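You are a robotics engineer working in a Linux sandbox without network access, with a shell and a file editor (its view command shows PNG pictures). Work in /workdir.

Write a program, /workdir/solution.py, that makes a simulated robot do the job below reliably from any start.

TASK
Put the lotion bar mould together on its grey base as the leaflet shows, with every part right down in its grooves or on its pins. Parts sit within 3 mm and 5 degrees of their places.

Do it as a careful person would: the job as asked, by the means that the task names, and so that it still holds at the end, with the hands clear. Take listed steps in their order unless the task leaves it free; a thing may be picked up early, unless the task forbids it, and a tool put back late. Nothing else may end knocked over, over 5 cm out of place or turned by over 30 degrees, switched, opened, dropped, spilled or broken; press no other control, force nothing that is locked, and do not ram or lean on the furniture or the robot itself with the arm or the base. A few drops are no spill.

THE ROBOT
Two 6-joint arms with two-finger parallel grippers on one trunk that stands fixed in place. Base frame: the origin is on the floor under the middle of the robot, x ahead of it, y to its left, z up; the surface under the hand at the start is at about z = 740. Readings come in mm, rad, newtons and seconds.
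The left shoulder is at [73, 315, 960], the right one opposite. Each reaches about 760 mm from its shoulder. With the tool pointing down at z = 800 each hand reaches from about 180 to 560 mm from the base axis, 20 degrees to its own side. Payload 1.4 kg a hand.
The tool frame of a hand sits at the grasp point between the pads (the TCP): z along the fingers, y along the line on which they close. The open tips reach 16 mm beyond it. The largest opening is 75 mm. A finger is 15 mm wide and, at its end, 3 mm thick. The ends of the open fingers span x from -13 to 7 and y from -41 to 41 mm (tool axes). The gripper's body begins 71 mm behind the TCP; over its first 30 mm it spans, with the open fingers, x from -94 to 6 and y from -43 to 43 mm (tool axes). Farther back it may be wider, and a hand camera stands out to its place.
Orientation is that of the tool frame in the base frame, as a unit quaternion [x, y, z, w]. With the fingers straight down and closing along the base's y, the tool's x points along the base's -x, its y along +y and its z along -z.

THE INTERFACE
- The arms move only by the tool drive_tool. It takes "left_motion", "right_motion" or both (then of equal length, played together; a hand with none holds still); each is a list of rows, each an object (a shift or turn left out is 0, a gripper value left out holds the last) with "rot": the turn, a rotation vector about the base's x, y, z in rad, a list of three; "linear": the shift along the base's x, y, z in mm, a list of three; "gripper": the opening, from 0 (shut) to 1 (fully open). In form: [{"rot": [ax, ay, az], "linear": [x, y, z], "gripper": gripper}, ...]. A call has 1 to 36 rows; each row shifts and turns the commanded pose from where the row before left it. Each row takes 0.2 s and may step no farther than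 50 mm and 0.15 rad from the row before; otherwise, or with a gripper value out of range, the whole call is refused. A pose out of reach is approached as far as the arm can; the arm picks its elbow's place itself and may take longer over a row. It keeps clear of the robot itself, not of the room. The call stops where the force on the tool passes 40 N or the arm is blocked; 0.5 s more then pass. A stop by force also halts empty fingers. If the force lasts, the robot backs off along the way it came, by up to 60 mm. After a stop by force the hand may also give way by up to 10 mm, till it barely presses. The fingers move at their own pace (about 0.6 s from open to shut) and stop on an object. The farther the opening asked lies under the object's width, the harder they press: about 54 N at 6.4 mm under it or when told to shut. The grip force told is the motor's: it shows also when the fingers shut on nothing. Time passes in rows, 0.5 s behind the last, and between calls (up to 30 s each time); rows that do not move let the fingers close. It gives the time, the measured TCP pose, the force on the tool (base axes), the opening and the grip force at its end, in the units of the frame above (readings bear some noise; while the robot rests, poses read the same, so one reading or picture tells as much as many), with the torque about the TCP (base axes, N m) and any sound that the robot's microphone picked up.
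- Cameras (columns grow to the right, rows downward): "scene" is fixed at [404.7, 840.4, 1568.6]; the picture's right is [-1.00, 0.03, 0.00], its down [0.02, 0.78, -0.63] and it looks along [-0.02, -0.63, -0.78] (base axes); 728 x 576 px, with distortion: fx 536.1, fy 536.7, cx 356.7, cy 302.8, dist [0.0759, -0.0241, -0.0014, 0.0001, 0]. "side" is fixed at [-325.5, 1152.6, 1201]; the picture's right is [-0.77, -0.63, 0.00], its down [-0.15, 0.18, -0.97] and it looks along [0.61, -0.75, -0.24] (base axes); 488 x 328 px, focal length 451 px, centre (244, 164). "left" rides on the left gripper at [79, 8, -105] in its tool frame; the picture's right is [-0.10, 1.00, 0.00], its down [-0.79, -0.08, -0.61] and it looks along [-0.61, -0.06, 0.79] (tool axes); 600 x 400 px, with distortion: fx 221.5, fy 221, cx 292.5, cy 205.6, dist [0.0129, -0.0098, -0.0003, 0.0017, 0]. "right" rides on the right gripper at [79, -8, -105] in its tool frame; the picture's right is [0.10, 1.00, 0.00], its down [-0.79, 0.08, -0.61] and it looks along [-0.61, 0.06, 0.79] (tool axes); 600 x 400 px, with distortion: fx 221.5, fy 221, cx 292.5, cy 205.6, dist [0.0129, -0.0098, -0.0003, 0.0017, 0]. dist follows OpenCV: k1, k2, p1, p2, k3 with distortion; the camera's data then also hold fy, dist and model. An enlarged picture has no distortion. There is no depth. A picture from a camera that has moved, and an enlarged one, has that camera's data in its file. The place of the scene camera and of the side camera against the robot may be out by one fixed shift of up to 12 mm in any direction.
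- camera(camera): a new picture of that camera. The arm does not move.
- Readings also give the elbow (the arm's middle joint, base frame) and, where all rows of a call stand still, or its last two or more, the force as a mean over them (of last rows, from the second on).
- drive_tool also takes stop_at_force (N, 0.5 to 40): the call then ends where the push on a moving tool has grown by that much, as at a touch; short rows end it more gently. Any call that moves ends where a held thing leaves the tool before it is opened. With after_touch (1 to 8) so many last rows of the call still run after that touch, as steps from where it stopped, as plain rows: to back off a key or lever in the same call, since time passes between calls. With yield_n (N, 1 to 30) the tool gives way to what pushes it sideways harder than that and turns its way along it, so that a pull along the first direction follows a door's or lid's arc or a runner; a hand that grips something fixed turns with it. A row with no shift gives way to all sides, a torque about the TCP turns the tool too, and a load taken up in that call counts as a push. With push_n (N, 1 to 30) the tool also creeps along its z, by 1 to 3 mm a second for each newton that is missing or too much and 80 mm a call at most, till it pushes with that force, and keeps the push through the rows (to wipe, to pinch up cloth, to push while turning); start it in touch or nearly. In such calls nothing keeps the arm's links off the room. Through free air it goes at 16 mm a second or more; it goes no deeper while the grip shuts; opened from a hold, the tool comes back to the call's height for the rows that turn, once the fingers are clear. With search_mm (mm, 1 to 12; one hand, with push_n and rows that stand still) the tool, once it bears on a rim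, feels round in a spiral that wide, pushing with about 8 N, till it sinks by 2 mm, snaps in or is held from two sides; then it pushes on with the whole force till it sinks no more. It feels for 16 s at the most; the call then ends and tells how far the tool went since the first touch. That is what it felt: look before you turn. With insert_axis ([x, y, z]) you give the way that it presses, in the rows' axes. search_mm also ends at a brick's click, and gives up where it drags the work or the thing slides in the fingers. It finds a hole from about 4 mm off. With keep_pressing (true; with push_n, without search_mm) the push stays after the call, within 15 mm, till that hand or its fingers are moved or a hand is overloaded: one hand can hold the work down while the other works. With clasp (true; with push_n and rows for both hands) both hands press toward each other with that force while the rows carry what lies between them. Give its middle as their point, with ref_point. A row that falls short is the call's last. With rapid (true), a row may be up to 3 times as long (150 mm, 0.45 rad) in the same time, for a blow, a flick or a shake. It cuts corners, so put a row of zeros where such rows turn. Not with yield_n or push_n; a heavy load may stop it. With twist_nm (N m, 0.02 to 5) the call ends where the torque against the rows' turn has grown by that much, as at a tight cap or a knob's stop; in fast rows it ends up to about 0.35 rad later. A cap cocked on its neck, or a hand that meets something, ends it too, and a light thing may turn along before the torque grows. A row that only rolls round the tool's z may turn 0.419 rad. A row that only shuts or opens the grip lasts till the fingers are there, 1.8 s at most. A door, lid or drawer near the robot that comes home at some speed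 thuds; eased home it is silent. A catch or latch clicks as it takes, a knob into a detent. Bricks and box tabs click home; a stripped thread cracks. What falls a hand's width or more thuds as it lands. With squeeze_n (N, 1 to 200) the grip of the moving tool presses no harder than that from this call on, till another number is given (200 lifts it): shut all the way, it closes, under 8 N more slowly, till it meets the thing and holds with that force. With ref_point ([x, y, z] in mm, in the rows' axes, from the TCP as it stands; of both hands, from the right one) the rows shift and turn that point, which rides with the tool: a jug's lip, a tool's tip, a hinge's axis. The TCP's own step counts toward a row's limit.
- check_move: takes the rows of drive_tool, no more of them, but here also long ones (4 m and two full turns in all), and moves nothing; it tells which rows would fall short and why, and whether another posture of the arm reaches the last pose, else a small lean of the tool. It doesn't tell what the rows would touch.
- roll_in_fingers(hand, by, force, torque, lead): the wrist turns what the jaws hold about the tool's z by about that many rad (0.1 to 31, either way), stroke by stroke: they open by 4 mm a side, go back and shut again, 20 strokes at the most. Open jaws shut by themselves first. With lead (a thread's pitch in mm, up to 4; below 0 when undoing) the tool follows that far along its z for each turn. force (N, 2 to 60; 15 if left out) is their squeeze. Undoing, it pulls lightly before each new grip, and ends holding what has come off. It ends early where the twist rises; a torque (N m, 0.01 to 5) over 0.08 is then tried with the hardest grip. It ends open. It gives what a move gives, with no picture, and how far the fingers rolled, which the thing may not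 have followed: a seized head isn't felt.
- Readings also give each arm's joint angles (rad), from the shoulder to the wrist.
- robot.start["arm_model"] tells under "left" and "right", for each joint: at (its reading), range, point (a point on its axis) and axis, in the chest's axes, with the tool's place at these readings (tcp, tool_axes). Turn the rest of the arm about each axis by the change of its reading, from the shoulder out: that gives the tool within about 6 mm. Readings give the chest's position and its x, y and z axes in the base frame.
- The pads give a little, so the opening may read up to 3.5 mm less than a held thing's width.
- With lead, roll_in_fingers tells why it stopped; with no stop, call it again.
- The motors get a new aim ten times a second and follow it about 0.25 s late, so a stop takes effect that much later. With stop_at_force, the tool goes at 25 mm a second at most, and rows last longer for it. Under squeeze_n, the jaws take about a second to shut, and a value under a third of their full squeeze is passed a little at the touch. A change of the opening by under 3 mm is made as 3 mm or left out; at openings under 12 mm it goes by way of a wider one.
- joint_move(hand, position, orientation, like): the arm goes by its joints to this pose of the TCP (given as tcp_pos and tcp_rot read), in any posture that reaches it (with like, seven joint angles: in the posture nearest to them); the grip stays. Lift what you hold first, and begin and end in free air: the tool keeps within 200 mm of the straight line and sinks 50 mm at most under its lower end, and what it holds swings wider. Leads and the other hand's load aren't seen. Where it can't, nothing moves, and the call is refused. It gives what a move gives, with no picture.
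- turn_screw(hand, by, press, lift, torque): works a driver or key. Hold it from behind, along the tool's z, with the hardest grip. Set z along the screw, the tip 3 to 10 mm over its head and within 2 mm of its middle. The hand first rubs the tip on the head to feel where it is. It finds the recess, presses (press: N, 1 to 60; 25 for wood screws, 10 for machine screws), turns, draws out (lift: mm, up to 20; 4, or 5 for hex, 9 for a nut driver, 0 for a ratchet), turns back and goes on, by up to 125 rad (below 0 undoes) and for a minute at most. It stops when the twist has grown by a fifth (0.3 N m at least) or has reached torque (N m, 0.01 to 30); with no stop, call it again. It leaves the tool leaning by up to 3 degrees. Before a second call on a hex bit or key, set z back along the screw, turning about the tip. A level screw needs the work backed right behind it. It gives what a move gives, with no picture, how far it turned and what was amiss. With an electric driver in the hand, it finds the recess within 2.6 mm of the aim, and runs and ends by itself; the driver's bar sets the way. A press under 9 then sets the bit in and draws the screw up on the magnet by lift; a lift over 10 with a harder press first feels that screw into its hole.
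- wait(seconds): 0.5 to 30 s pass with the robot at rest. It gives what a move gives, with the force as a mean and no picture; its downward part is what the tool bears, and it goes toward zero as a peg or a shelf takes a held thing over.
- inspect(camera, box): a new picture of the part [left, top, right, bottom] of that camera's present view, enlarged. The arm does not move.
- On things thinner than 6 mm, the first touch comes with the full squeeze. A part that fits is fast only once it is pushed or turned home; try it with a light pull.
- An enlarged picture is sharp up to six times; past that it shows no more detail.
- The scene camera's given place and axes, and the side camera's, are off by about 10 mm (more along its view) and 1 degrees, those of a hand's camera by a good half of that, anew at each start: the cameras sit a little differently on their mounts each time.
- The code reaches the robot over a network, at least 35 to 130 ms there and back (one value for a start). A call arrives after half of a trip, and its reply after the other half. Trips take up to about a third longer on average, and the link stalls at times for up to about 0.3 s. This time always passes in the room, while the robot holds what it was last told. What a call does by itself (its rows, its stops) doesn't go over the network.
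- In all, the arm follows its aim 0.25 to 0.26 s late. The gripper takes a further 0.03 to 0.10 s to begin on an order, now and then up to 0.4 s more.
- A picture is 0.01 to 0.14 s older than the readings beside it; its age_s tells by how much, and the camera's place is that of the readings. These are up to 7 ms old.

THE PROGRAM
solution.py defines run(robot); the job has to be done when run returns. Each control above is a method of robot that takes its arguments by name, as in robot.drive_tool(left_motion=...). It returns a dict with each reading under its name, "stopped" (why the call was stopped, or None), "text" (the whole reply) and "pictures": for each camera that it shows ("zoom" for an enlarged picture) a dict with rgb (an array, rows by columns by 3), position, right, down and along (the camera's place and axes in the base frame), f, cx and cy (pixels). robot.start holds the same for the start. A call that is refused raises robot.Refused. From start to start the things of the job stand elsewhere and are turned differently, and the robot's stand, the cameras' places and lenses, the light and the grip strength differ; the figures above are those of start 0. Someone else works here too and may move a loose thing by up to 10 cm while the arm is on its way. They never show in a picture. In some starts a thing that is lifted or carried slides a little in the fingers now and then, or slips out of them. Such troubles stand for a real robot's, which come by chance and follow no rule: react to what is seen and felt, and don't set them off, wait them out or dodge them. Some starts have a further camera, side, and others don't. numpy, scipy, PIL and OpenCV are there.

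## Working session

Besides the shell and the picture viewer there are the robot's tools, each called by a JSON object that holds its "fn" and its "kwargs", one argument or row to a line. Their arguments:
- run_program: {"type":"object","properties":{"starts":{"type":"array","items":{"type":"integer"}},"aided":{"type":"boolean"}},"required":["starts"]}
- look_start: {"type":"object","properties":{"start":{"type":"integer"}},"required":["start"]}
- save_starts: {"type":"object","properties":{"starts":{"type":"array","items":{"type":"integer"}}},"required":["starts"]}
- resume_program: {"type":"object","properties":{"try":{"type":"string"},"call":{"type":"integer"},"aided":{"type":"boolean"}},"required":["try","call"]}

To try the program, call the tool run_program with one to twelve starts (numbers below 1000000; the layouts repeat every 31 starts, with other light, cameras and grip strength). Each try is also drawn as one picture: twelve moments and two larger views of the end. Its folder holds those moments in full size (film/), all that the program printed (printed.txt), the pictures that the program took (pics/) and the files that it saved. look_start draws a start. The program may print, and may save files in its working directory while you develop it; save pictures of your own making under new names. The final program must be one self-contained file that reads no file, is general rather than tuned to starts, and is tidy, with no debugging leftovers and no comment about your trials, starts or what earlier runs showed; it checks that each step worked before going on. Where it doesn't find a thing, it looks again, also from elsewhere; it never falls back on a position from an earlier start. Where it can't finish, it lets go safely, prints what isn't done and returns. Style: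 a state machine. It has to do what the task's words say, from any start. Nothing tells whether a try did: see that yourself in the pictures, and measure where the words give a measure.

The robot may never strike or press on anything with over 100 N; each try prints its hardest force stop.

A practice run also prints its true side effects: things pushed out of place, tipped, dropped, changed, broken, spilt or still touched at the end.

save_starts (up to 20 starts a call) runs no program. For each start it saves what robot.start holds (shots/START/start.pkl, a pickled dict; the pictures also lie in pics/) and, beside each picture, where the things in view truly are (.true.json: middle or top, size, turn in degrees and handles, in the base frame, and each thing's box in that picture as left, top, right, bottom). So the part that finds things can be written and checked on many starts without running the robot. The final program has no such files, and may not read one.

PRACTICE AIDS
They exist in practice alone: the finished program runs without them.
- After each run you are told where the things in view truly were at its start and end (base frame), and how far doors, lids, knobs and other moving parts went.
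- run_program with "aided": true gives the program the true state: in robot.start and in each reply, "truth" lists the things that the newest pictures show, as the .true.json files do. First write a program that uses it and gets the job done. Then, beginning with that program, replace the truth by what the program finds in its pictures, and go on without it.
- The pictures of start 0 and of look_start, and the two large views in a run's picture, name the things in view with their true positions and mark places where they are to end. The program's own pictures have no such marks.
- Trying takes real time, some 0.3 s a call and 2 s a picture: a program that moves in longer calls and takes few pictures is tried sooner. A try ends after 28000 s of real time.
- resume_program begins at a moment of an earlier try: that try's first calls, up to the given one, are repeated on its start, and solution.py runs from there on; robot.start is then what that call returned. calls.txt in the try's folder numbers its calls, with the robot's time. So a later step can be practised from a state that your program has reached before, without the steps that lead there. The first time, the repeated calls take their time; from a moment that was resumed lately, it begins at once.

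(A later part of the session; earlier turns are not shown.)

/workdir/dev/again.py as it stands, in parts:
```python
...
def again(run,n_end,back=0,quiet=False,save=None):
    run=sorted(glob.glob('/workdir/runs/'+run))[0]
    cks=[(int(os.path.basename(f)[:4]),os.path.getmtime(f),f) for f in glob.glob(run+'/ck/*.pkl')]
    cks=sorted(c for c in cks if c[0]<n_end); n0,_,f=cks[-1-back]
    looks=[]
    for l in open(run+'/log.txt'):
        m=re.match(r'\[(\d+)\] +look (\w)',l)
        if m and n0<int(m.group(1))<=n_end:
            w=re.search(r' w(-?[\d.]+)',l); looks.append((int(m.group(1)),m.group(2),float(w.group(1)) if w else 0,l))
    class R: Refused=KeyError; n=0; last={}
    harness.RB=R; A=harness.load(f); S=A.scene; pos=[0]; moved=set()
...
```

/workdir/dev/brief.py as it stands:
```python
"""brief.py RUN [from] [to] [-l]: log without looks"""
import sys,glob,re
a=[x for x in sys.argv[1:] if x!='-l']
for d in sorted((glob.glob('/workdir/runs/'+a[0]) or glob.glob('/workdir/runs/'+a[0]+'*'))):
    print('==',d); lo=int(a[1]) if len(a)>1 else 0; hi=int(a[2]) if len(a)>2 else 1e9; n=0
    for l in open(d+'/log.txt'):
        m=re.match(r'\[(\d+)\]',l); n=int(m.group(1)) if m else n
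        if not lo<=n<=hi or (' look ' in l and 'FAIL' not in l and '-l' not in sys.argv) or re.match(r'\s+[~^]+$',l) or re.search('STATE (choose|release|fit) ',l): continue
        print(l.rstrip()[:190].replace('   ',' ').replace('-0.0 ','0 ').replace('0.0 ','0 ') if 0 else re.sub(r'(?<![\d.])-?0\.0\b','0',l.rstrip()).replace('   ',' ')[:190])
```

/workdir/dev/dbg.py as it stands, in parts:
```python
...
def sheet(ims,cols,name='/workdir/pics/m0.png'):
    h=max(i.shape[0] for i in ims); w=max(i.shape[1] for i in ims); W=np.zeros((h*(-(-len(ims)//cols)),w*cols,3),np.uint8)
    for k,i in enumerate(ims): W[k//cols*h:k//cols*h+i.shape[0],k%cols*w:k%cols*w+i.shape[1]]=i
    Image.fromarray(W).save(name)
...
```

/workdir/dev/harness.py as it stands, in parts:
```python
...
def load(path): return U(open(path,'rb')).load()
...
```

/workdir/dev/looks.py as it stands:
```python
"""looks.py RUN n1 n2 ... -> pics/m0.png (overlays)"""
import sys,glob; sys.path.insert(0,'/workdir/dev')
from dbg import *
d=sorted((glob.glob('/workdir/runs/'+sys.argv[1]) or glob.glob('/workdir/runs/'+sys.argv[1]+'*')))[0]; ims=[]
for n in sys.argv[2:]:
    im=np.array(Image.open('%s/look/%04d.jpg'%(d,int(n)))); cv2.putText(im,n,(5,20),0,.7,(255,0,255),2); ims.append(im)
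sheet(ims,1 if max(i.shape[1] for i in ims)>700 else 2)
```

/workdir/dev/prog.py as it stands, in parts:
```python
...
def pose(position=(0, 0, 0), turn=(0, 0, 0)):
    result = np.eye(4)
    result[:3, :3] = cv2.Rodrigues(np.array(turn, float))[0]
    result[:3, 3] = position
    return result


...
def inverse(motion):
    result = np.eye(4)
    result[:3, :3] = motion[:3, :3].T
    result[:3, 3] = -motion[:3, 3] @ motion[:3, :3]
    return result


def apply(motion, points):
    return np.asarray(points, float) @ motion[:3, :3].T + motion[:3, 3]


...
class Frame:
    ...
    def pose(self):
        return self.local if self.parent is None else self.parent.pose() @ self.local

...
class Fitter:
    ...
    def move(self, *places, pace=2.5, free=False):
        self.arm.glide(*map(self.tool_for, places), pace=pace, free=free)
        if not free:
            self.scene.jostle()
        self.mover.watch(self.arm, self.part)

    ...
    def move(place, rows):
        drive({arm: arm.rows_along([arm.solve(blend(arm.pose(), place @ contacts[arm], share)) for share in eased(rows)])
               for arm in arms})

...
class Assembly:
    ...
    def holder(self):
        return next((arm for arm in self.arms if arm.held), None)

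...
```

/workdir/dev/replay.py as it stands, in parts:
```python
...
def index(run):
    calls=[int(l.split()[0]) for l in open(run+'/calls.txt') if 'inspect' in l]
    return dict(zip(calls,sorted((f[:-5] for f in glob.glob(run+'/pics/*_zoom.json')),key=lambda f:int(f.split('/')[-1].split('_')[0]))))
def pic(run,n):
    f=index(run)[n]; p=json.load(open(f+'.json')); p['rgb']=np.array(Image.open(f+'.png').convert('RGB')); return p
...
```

```bash
cd /workdir; python3 dev/brief.py 025_start4 520 607 | cut -c1-200 | head -50; python3 dev/brief.py 025_start4 728 800 | cut -c1-200 | head -30
```

```text
== /workdir/runs/025_start4
[520] move to (-1.4 0.5 34.2 | 0 -1.2 0.2) got (-0.9 0.2 34.9 | 0 -1.5 0.2) hand (-3.1 -0.1 36.7 | -0.1 -19.9 -0.2) m0.84/198 Fz -0.8
[523] move to (0 0 -3.0 | 0 0 0) got (0.1 0 0.8 | 0 -0.1 0.2) hand (-3.0 0 36.7 | -0.1 -19.9 -0.2) m0.90/175 Fz 1.5
[532] STATE survey t=544 real=861
[541] STATE pick t=550 real=871 right teal divider at (-0.4 -243.2 0.1 | -0.1 0.1 -0.1) seat (-27.0 0 20.0 | 0 0 90.0) cost 0 approach (-17.2 0 40.8 | 0 -18.0 0) open 18 depth 17
[557] STATE route t=569 real=890
[563] move to (1.4 -0.1 53.6 | 0 -5.0 0.2) got (1.2 1.4 52.6 | 0 -4.7 0.6) hand (-16.1 0 40.8 | 0.1 -18.1 -0.1) m0.80/150 Fz -0.2
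[566] move to (1.3 -0.1 53.6 | 0 -5.0 0.2) got (2.5 0 53.2 | -0.1 -5.0 0.3) hand (-16.1 0 40.8 | 0.1 -18.1 -0.1) m0.73/148 Fz -1.0
[569] move to (1.3 -0.1 43.6 | 0 -5.0 0.2) got (2.0 0.1 43.8 | 0 -4.9 0.3) hand (-16.1 0 40.8 | 0.1 -18.1 -0.1) m0.76/140 Fz 1.8
[572] move to (-1.1 -0.1 40.5 | 0 -3.6 0.2) got (-1.1 -0.5 39.8 | 0.1 -3.7 0.1) hand (-16.1 0 40.8 | 0 -18.1 -0.1) m0.69/137 Fz -1.0
[575] move to (-1.6 0 34.2 | 0 -1.2 0.1) got (-0.9 -0.8 34.7 | 0.1 -1.9 0) hand (-16.1 0 40.8 | 0 -18.1 -0.1) m0.66/141 Fz 0.5
[578] move to (0 0 -3.0 | 0 0 0) got (-0.7 -0.6 0.9 | -0.1 -0.2 0.2) hand (-16.1 0 40.8 | 0 -18.1 -0.1) m0.71/97 Fz 2.4
[587] STATE survey t=595 real=943
[596] STATE search t=602 real=952
[599] guess teal divider near [-136. -0.] score 15.9 match 0.88 par 19 (-147.7 0.2 21.8 | 12.5 12.7 89.6) mid [-142.  0. 42.]
[602] guess teal divider near [-136. -0.] score 15.2 match 0.81 par 60 (-147.7 0.1 21.8 | 12.5 12.7 89.6) mid [-142.  0. 42.]
[602] STATE pick t=622 real=985 left teal divider at (-147.7 0.1 21.8 | 12.5 12.7 89.6) seat (-27.0 0 20.0 | 0 0 90.0) cost 15 approach (3.8 0 38.0 | 31.3 0 177.3) open 18 depth 22
== /workdir/runs/025_start4
[737] look l FAIL bd0.85/34 ct0.55/49 wl0.80/196 wl1.00/208 wl0.83/411 wl0.65/51 tr0.92/319 tr0.46/265 tip [-27.5  -2.2  52.1] w5.8
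[737] PRINT Trouble in state pick: the pictures do not match the kit
[737] STATE recover t=814 real=1278
[739] STATE survey t=818 real=1292
[748] STATE route t=825 real=1310
[754] move to (0.9 0.3 53.6 | 0 -5.0 -0.1) got (2.2 -1.3 52.6 | 0.3 -4.7 -0.5) hand (-5.6 0.7 44.4 | -0.5 -22.0 0) m0.72/201 Fz -0.4
[757] move to (0.9 0.3 53.6 | 0 -5.0 -0.1) got (1.3 -0.2 53.3 | 0 -5.0 -0.2) hand (-5.7 0.7 44.4 | -0.5 -22.0 0) m0.66/207 Fz -1.5
[760] move to (0.9 0.3 43.6 | 0 -5.0 -0.1) got (1.4 0.2 44.8 | -0.1 -4.9 -0.1) hand (-5.6 0.7 44.4 | -0.5 -22.0 0) m0.73/208 Fz 0.8
[763] move to (-1.4 0.2 40.5 | 0 -3.6 -0.1) got (-2.4 1.9 49.7 | -0.1 -5.2 0.2) hand (-3.8 0 37.9 | -0.2 -20.9 -0.2) m0.77/202 Fz -0.9
[766] move to (-1.4 0.1 34.2 | 0 -1.2 0) got (-2.2 2.7 44.1 | 0.6 -1.1 0.3) hand (-3.7 -0.1 37.8 | -0.1 -21.0 -0.2) m0.83/197 Fz 3.6
[769] move to (-1.4 0.1 34.2 | 0 -1.2 0) got (-1.3 0 34.4 | 0 -1.0 0) hand (-3.6 -0.1 37.8 | -0.1 -21.1 -0.2) m0.83/195 Fz 0.3
[772] move to (0 0 -3.0 | 0 0 0) got (-0.8 0.6 0.9 | 0.1 -0.4 0) hand (-3.7 -0.1 37.8 | -0.1 -21.1 -0.2) m0.86/156 Fz 1.0
[781] STATE pick t=861 real=1385 right pink divider at (-0.4 -195.0 0.1 | 0.1 0.1 -0.1) seat (0 27.0 20.0 | 0 0 0) cost 5 approach (-9.2 0 41.9 | 0 -29.0 0) open 18 depth 15
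[798] STATE route t=884 real=1405
```

```bash
cd /workdir; python3 dev/brief.py 025_start4 523 545 -l | cut -c1-200; python3 dev/brief.py 025_start4 576 602 -l | cut -c1-200; ls runs/025_start4/look | grep guess | head -5; python3 dev/looks.py 025_start4 584 587 599 602
```

```text
== /workdir/runs/025_start4
[523] look l  bd0.70/137 ct0.63/21 ct0.86/29 wl0.92/436 wl0.99/204 wl0.87/298 wl0.55/63 tr0.90/175 pr0.99/21 tip [27.  -0.8 41.8] w3.1
[523] move to (0 0 -3.0 | 0 0 0) got (0.1 0 0.8 | 0 -0.1 0.2) hand (-3.0 0 36.7 | -0.1 -19.9 -0.2) m0.90/175 Fz 1.5
[526] look l  bd0.74/137 ct0.62/14 ct0.90/32 wl0.92/436 wl1.00/211 wl0.87/300 wl0.50/62 tr0.91/177 pr0.94/21 tip [26.9 -0.6 41.8] w3.1
[529] look l  bd0.77/137 ct0.88/28 wl0.92/427 wl1.00/209 wl0.87/299 wl0.46/51 tr0.78/264 pr0.95/22 tip [26.8 -0.6 41.9] w13.1
[532] look l  bd0.71/169 ct0.69/37 ct0.70/19 wl0.95/392 wl0.99/97 wl0.88/343 wl0.82/138 tr0.89/250 pr0.89/35 tip [27.  -1.1 76.4] w13.1
[532] STATE survey t=544 real=861
[535] look s  be0.69/175 bd0.83/516 ct0.81/45 ct0.83/45 wl0.78/39 wl0.99/195 wl0.81/38 wl0.89/40 tr0.79/27 pr0.98/25 tr0.96/10 pr0.79/12 lr0.98/23 lr0.96/50
[537] look s  be0.79/160 bd0.90/515 ct0.87/39 ct0.89/42 wl0.81/74 wl0.98/180 wl0.86/90 wl0.86/49 tr0.79/63 pr0.98/25 tr0.96/10 pr0.80/12 lr0.98/23 lr0.96/50
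[539] look s  be0.63/87 bd0.87/532 ct0.85/22 ct0.89/14 wl0.76/82 wl0.99/52 wl0.81/36 wl0.98/194 tr0.87/91 pr0.97/207 tr1.00/150 pr0.90/142 lr0.97/144 lr0.81/215
[541] look s  be0.78/206 bd0.87/481 ct0.95/26 ct0.84/57 ct0.79/33 ct0.90/52 wl0.81/122 wl0.99/224 wl0.87/154 wl0.98/184 tr0.81/113 pr0.99/180 tr0.99/60 pr0.76/29 lr0.98/23 lr0.96/50
[541] STATE pick t=550 real=871 right teal divider at (-0.4 -243.2 0.1 | -0.1 0.1 -0.1) seat (-27.0 0 20.0 | 0 0 90.0) cost 0 approach (-17.2 0 40.8 | 0 -18.0 0) open 18 depth 17
[544] look r  be0.74/202 bd0.65/785 ct0.60/59 wl0.98/60 wl0.93/96 pr0.78/257 tr0.95/149 pr0.81/242 lr0.92/300 lr0.93/217 tip [  93.6 -241.5 98.8] w18.0
== /workdir/runs/025_start4
[578] look r  be0.50/28 bd0.73/67 ct0.76/158 wl0.94/308 wl0.70/43 wl0.96/357 wl0.98/448 tr0.87/294 tr0.71/97 tip [-26.5 -13.7  45.9] w3.1
[578] move to (0 0 -3.0 | 0 0 0) got (-0.7 -0.6 0.9 | -0.1 -0.2 0.2) hand (-16.1 0 40.8 | 0 -18.1 -0.1) m0.71/97 Fz 2.4
[581] look r  be0.62/21 bd0.97/70 ct0.67/146 wl0.93/311 wl0.77/68 wl0.91/363 wl0.94/428 tr0.86/297 tr0.73/107 tip [-26.2 -13.1  48.2] w3.1
[584] look r  be0.62/21 bd0.93/69 ct0.80/145 wl0.93/310 wl0.77/56 wl0.93/353 wl0.98/429 tr0.88/287 tr0.56/169 tip [-25.7 -12.5  47.6] w12.9
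[587] look r  bd0.97/89 ct0.79/20 ct0.77/195 ct0.77/30 wl0.90/348 wl0.86/112 wl0.96/360 wl0.99/285 tr0.88/289 tr0.50/165 tip [-25.7 -11.5  76. ] w12.9
[587] STATE survey t=595 real=943
[590] look s  be0.85/176 bd0.77/534 ct0.80/43 ct0.89/46 wl0.80/39 wl1.00/195 wl0.64/37 wl0.83/36 tr0.71/26 pr0.94/25 pr0.96/25 lr0.98/23 lr0.96/50
[592] look s  be0.82/160 bd0.85/531 ct0.77/38 ct0.89/42 wl0.82/73 wl1.00/181 wl0.86/89 wl0.83/45 tr0.77/63 pr0.94/25 pr0.96/25 lr0.98/23 lr0.96/50
[594] look s  be0.69/61 bd0.86/623 ct0.87/25 ct0.84/14 wl0.78/83 wl1.00/54 wl0.81/35 wl0.85/189 tr0.85/88 pr0.98/209 pr0.99/202 lr0.96/144 lr0.81/213
[596] look s  be0.82/208 bd0.86/571 ct0.82/28 ct0.78/55 ct0.64/33 ct0.90/55 wl0.81/122 wl1.00/227 wl0.92/154 wl0.94/183 tr0.80/110 pr0.96/181 pr0.96/84 lr0.98/23 lr0.96/50
[596] STATE search t=602 real=952
[599] look l  be0.70/229 bd0.87/186 ct0.74/113 ct0.69/12 ct0.81/56 wl0.92/182 wl0.92/337 wl0.97/154 wl0.56/163 tr0.68/185 pr0.93/27 tip [-39.8  48.  139.3] w74.6
[599] guess teal divider near [-136. -0.] score 15.9 match 0.88 par 19 (-147.7 0.2 21.8 | 12.5 12.7 89.6) mid [-142.  0. 42.]
[602] look l  be0.27/227 bd0.64/504 ct0.76/92 ct0.73/88 wl0.96/144 wl0.79/115 wl0.98/299 wl0.81/127 tr0.43/97 pr0.88/63 pr0.93/35 lr0.77/39 lr0.78/67 tip [-83. -3.2 139.3] w74.6
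[602] guess teal divider near [-136. -0.] score 15.2 match 0.81 par 60 (-147.7 0.1 21.8 | 12.5 12.7 89.6) mid [-142.  0. 42.]
[602] STATE pick t=622 real=985 left teal divider at (-147.7 0.1 21.8 | 12.5 12.7 89.6) seat (-27.0 0 20.0 | 0 0 90.0) cost 15 approach (3.8 0 38.0 | 31.3 0 177.3) open 18 depth 22
0477_guess8.jpg
0480_guess8.jpg
0599_guess10.jpg
0602_guess10.jpg
0670_guess10.jpg
```

View /workdir/pics/m0.png

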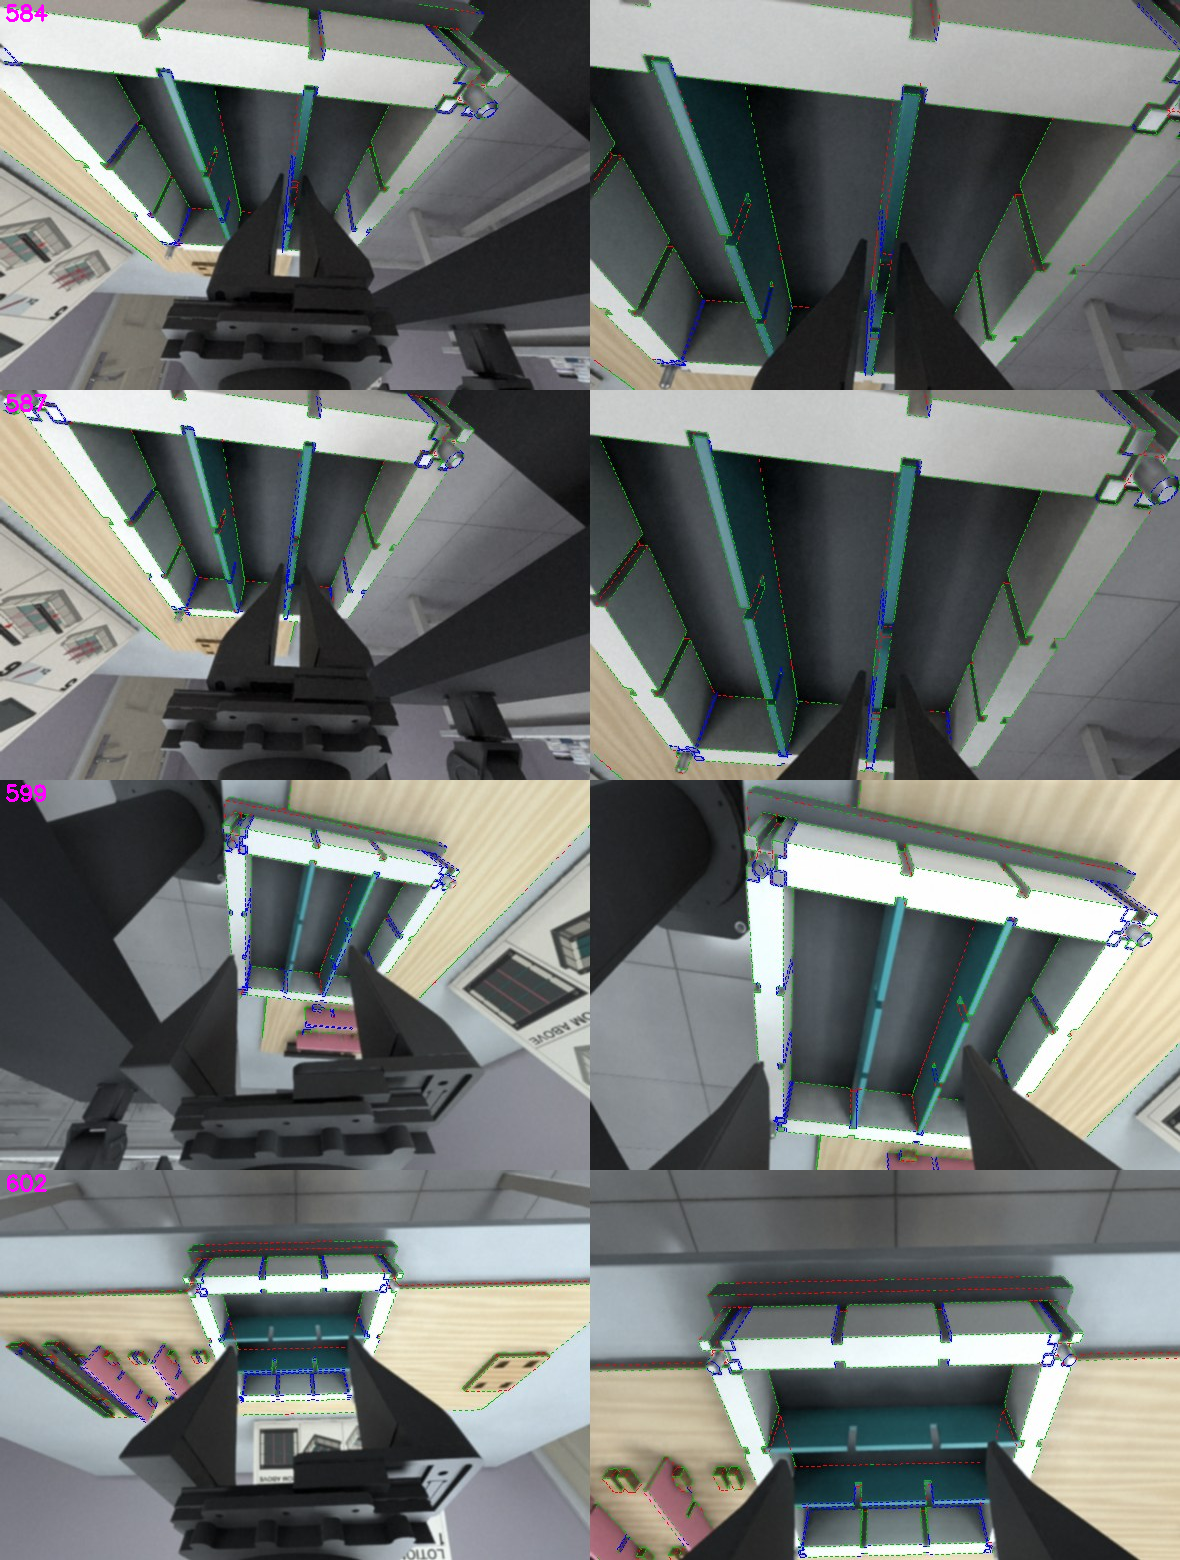

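```bash
cd /workdir/dev; cat > rel.py <<'EOF'
"""rel.py RUNGLOB: estimates of fitted parts before and after release"""
from replay import *
class R: Refused=KeyError; n=0
harness.RB=R; Z={}
for run in sorted(glob.glob('/workdir/runs/'+sys.argv[1])):
    cks=sorted(glob.glob(run+'/ck/*.pkl'),key=os.path.getmtime)
    for a,b in zip(cks,cks[1:]):
        if a.endswith('release.pkl'):
            A=harness.load(a); B=harness.load(b)
            if A.move.state!='fit': continue
            k=A.scene.parts.index(A.holder().held); z=[]
            for X in(A,B):
                p=X.scene.parts[k]; pl=min((inverse(X.scene.base.pose()@A.move.goal)@p.pose()@r for r in p.shape.symmetries),key=angle_of)
                z+=[apply(pl,(s*p.shape.high[0],0,0))[2] for s in(-1,1)]
            Z.setdefault(p.shape.name,[]).append(z)
            if p.seat is None: print(run.split('/')[-1],os.path.basename(a),p.shape.name,np.round(z,1),harness.vec(pl),'m%.2f'%p.match,B.state)
for k,z in Z.items(): z=np.array(z); print(k,len(z),'mean',z.mean(0),'sd',z.std(0),'max',z.max(0),'min',z.min(0))
EOF
python3 rel.py '025_*'
```

```text
025_start0 0308_release.pkl wall [7.1 5.4 7.7 5.1] (-2.4 0.7 6.4 | 0.2 0.9 0.2) m0.76 choose
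025_start0 0369_release.pkl wall [7.5 6.1 7.8 6. ] (-2.4 0.4 6.9 | 0.2 0.6 0.2) m0.82 choose
025_start0 0433_release.pkl wall [7.5 5.9 6.6 5.7] (-2.5 0.6 6.1 | -0.6 0.3 -0.1) m0.65 choose
025_start0 0494_release.pkl wall [7.4 7.  8.1 6.7] (-2.3 -0.8 7.4 | -0.0 0.5 -0.2) m0.96 choose
025_start0 0690_release.pkl teal divider [0.3 1.2 0.6 3.4] (0.4 -0.8 2.0 | 0.1 -1.0 -0.0) m0.54 choose
025_start0 0875_release.pkl lock bar [2.1 3.1 2.4 0.6] (-0.5 0.3 1.5 | -0.3 0.5 0.0) m0.94 choose
025_start1 0643_release.pkl lock bar [3.7 5.4 2.4 0.2] (-0.4 -0.1 1.3 | -0.7 0.7 -0.1) m0.93 choose
025_start1 0710_release.pkl lock bar [2.5 2.3 2.5 0.9] (-0.5 0.6 1.7 | 0.1 0.5 0.2) m0.92 choose
025_start10 0575_release.pkl pink divider [1.9 3.2 0.9 4.5] (1.3 0.9 2.7 | 0.1 -1.3 -0.0) m0.99 choose
025_start10 0685_release.pkl lock bar [3.  4.8 0.7 2.4] (-0.1 -1.1 1.6 | -0.1 -0.5 -0.3) m0.76 choose
025_start10 0744_release.pkl lock bar [ 2.2  2.7  2.  -0.6] (-0.5 0.9 0.7 | 1.4 0.8 0.0) m0.88 choose
025_start11 0673_release.pkl lock bar [1.8 2.5 2.2 0.1] (-0.8 0.2 1.1 | 0.4 0.6 0.0) m0.88 choose
025_start12 0452_release.pkl teal divider [3.6 5.6 3.1 3.8] (2.8 0.1 3.4 | -0.0 -0.2 -0.1) m0.50 choose
025_start12 0654_release.pkl pink divider [0.7 1.5 1.4 2.4] (0.4 0.8 1.9 | 0.3 -0.3 -0.1) m0.96 choose
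025_start2 0700_release.pkl lock bar [3.6 5.3 0.7 2.3] (0.0 -0.6 1.5 | -0.1 -0.5 -0.1) m0.82 choose
025_start24 0676_release.pkl lock bar [ 2.4  1.5  2.8 -0.5] (-0.5 -0.3 1.2 | 0.2 1.0 -0.2) m0.94 choose
025_start3 0090_release.pkl corner post [0.  0.1 1.7 2.1] (0.3 -0.1 1.9 | 0.1 -1.2 0.0) m0.36 recover
025_start3 0310_release.pkl corner post [0.9 0.9 1.4 1.2] (0.4 0.0 1.3 | -0.1 0.7 -0.9) m0.19 recover
025_start3 0374_release.pkl wall [-0.5  0.5  1.3  3.1] (0.7 0.5 2.2 | -0.1 -0.6 -0.3) m0.32 recover
025_start3 0505_release.pkl wall [7.2 8.  7.4 8. ] (-1.2 -0.9 7.7 | 0.2 -0.2 -0.1) m0.97 choose
025_start3 0853_release.pkl pink divider [1.4 2.3 2.1 2.6] (-0.1 0.7 2.3 | 0.0 -0.2 0.0) m0.97 choose
025_start4 0456_release.pkl teal divider [0.2 1.3 0.3 2.7] (0.7 -0.9 1.5 | 0.1 -0.8 0.0) m0.54 choose
025_start4 0578_release.pkl teal divider [0.6 1.3 2.1 4.1] (0.2 -1.0 3.1 | 0.1 -0.7 0.2) m0.50 choose
025_start4 0649_release.pkl teal divider [0.4 1.4 0.1 4. ] (0.6 0.2 2.1 | 0.1 -1.4 -0.1) m0.60 choose
025_start4 0819_release.pkl pink divider [1.  2.3 1.5 2.5] (0.1 0.1 2.0 | -0.1 -0.4 -0.1) m0.96 choose
025_start9 0396_release.pkl wall [8.  7.2 7.8 6.9] (-2.5 0.8 7.4 | 0.0 0.3 0.1) m0.36 recover
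corner post 48 mean [-0.06 -0.   -0.03 -0.08] sd [0.37 0.36 0.53 0.56] max [0.87 0.92 1.73 2.07] min [-1.17 -1.04 -1.17 -1.27]
wall 52 mean [1.02 1.78 1.   1.14] sd [2.34 1.84 2.41 1.98] max [7.96 8.   8.08 7.99] min [-0.47  0.12 -0.85 -0.13]
teal divider 28 mean [0.38 1.28 0.29 0.87] sd [0.67 0.92 0.71 1.32] max [3.61 5.58 3.12 4.1 ] min [-0.18  0.26 -0.46 -0.05]
pink divider 25 mean [0.52 1.43 0.53 1.28] sd [0.49 0.66 0.62 0.91] max [1.94 3.24 2.11 4.5 ] min [-0.15  0.51 -0.77  0.26]
lock bar 24 mean [2.   2.89 1.07 0.19] sd [1.11 1.37 0.88 0.72] max [4.5  5.37 2.85 2.38] min [ 0.32  0.64  0.07 -0.62]
```

```bash
cd /workdir; python3 dev/brief.py 025_start0 272 345 | cut -c1-200; python3 dev/looks.py 025_start0 299 308 317
```

```text
== /workdir/runs/025_start0
[284] STATE route t=364 real=616
[290] move to (0.7 -0.1 53.6 | 0 -5.0 0.1) got (-0.9 0.3 53.8 | 0.4 -4.9 0.1) hand (-14.6 0.1 38.1 | -0.3 -12.2 -0.1) m0.86/266 Fz -1.1
[293] move to (0.7 -0.1 43.6 | 0 -5.0 0.1) got (-0.3 -0.3 42.7 | 0.2 -4.7 -0.1) hand (-14.6 0.1 38.0 | -0.3 -12.2 -0.1) m0.80/243 Fz 0.8
[296] move to (-1.5 -0.1 40.5 | 0 -3.6 0.1) got (-3.7 1.0 37.6 | 0 -3.5 0.1) hand (-14.6 0.1 38.1 | -0.3 -12.1 -0.1) m0.81/236 Fz -1.0
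[299] move to (-1.4 -0.1 34.2 | 0 -1.2 0.1) got (-3.5 1.2 32.2 | -0.1 -1.1 0) hand (-14.6 0.1 38.1 | -0.3 -12.1 -0.1) m0.85/232 Fz -0.5
[302] move to (0 0 -3.0 | 0 0 0) got (-2.1 0.7 8.5 | -0.4 -0.1 0) hand (-14.6 0.1 38.0 | -0.3 -12.1 -0.1) m0.89/191 Fz 7.4
[305] move to (0 0 3.5 | 0 0 0) got (-2.2 0.6 7.1 | -0.3 0.1 0.1) hand (-14.6 0.1 38.0 | -0.3 -12.1 -0.1) m0.87/192 Fz 3.0
[308] move to (0 0 0.1 | 0 0 0) got (-2.2 0.6 6.3 | 0.1 0.6 0.2) hand (-14.7 0.1 38.0 | -0.3 -12.2 -0.1) m0.88/186 Fz 4.1
[317] STATE survey t=399 real=693
[326] STATE search t=405 real=706
[329] guess wall near [-51.  87.] score 15.0 match 0.99 par 15 (-51.1 87.3 26.4 | -0.7 1.3 -1.4) mid [-51.  88.  47.]
[332] guess wall near [-51.  87.] score 16.2 match 0.98 par 57 (-51.1 87.2 26.1 | 1.8 0.5 178.7) mid [-51.  87.  47.]
[332] STATE pick t=423 real=747 left wall at (-51.1 87.2 26.1 | 1.8 0.5 178.7) seat (0 87.0 20.0 | 0 0 0) cost 0 approach (15.6 0 38.0 | 18.8 0 179.0) open 30 depth 20
[345] STATE route t=443 real=768
```

View /workdir/pics/m0.png

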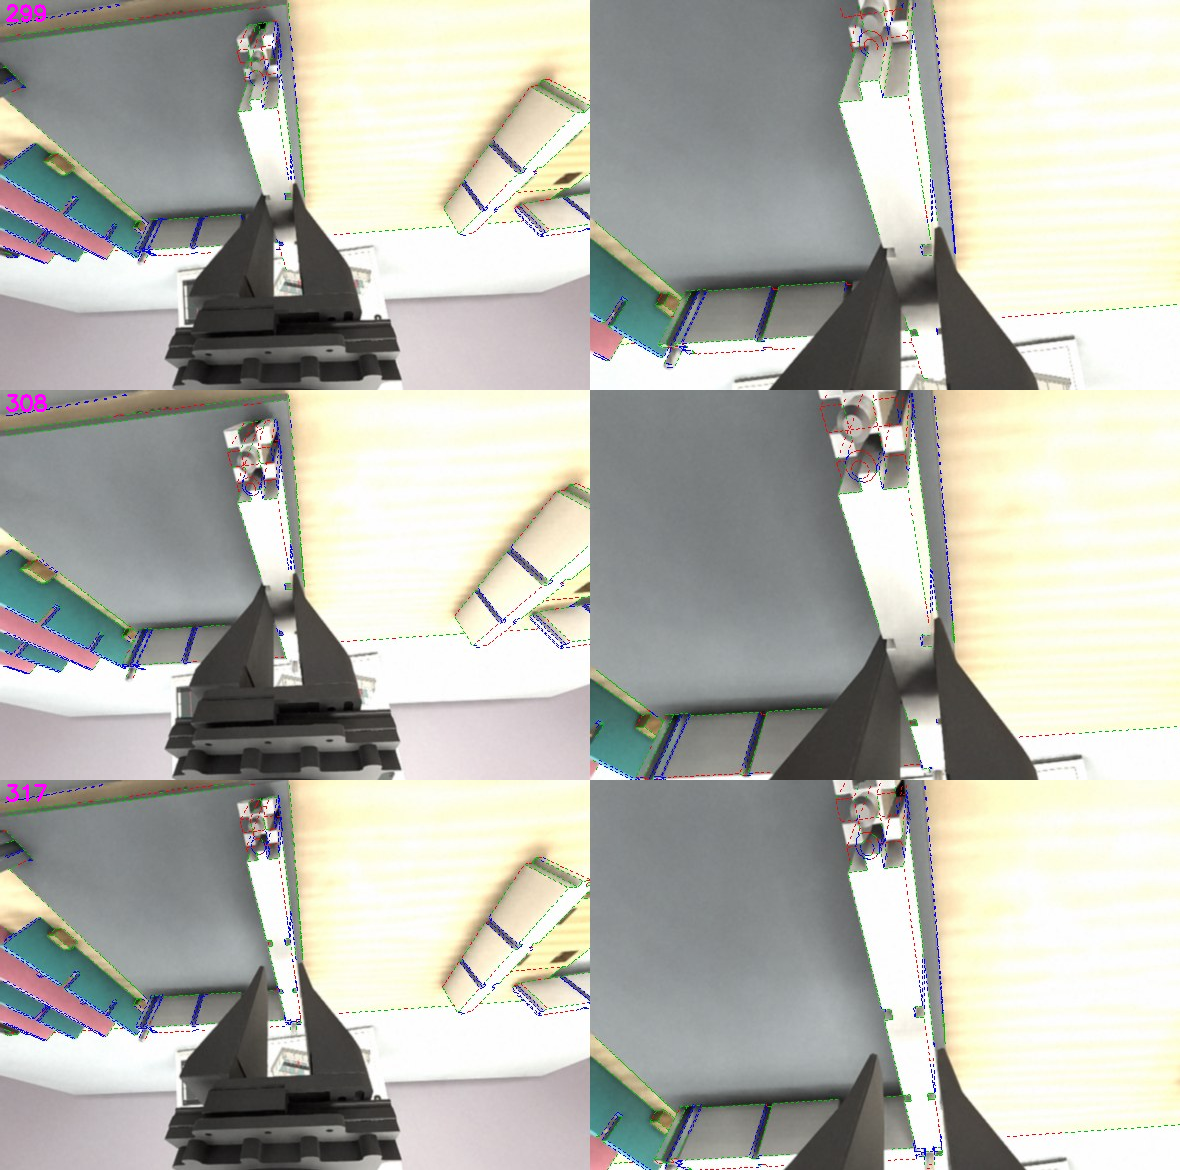

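```bash
cd /workdir/dev; cat > crop.py <<'EOF'
"""crop.py RUN n[:x,y,w,h] ... -> pics/m0.png (raw pictures)"""
from replay import *
run=sorted(glob.glob('/workdir/runs/'+sys.argv[1]))[0]; ims=[]
for a in sys.argv[2:]:
    n,*r=a.split(':'); im=pic(run,int(n))['rgb']
    if r: x,y,w,h=map(int,r[0].split(',')); im=cv2.resize(im[y:y+h,x:x+w],None,fx=600/w,fy=600/w,interpolation=cv2.INTER_CUBIC)
    im=np.ascontiguousarray(im); cv2.putText(im,n,(5,20),0,.7,(255,0,255),2); ims.append(im)
sheet(ims,2)
EOF
python3 crop.py 025_start0 293 296 329 332 320 326
```

```text
(no output)
```

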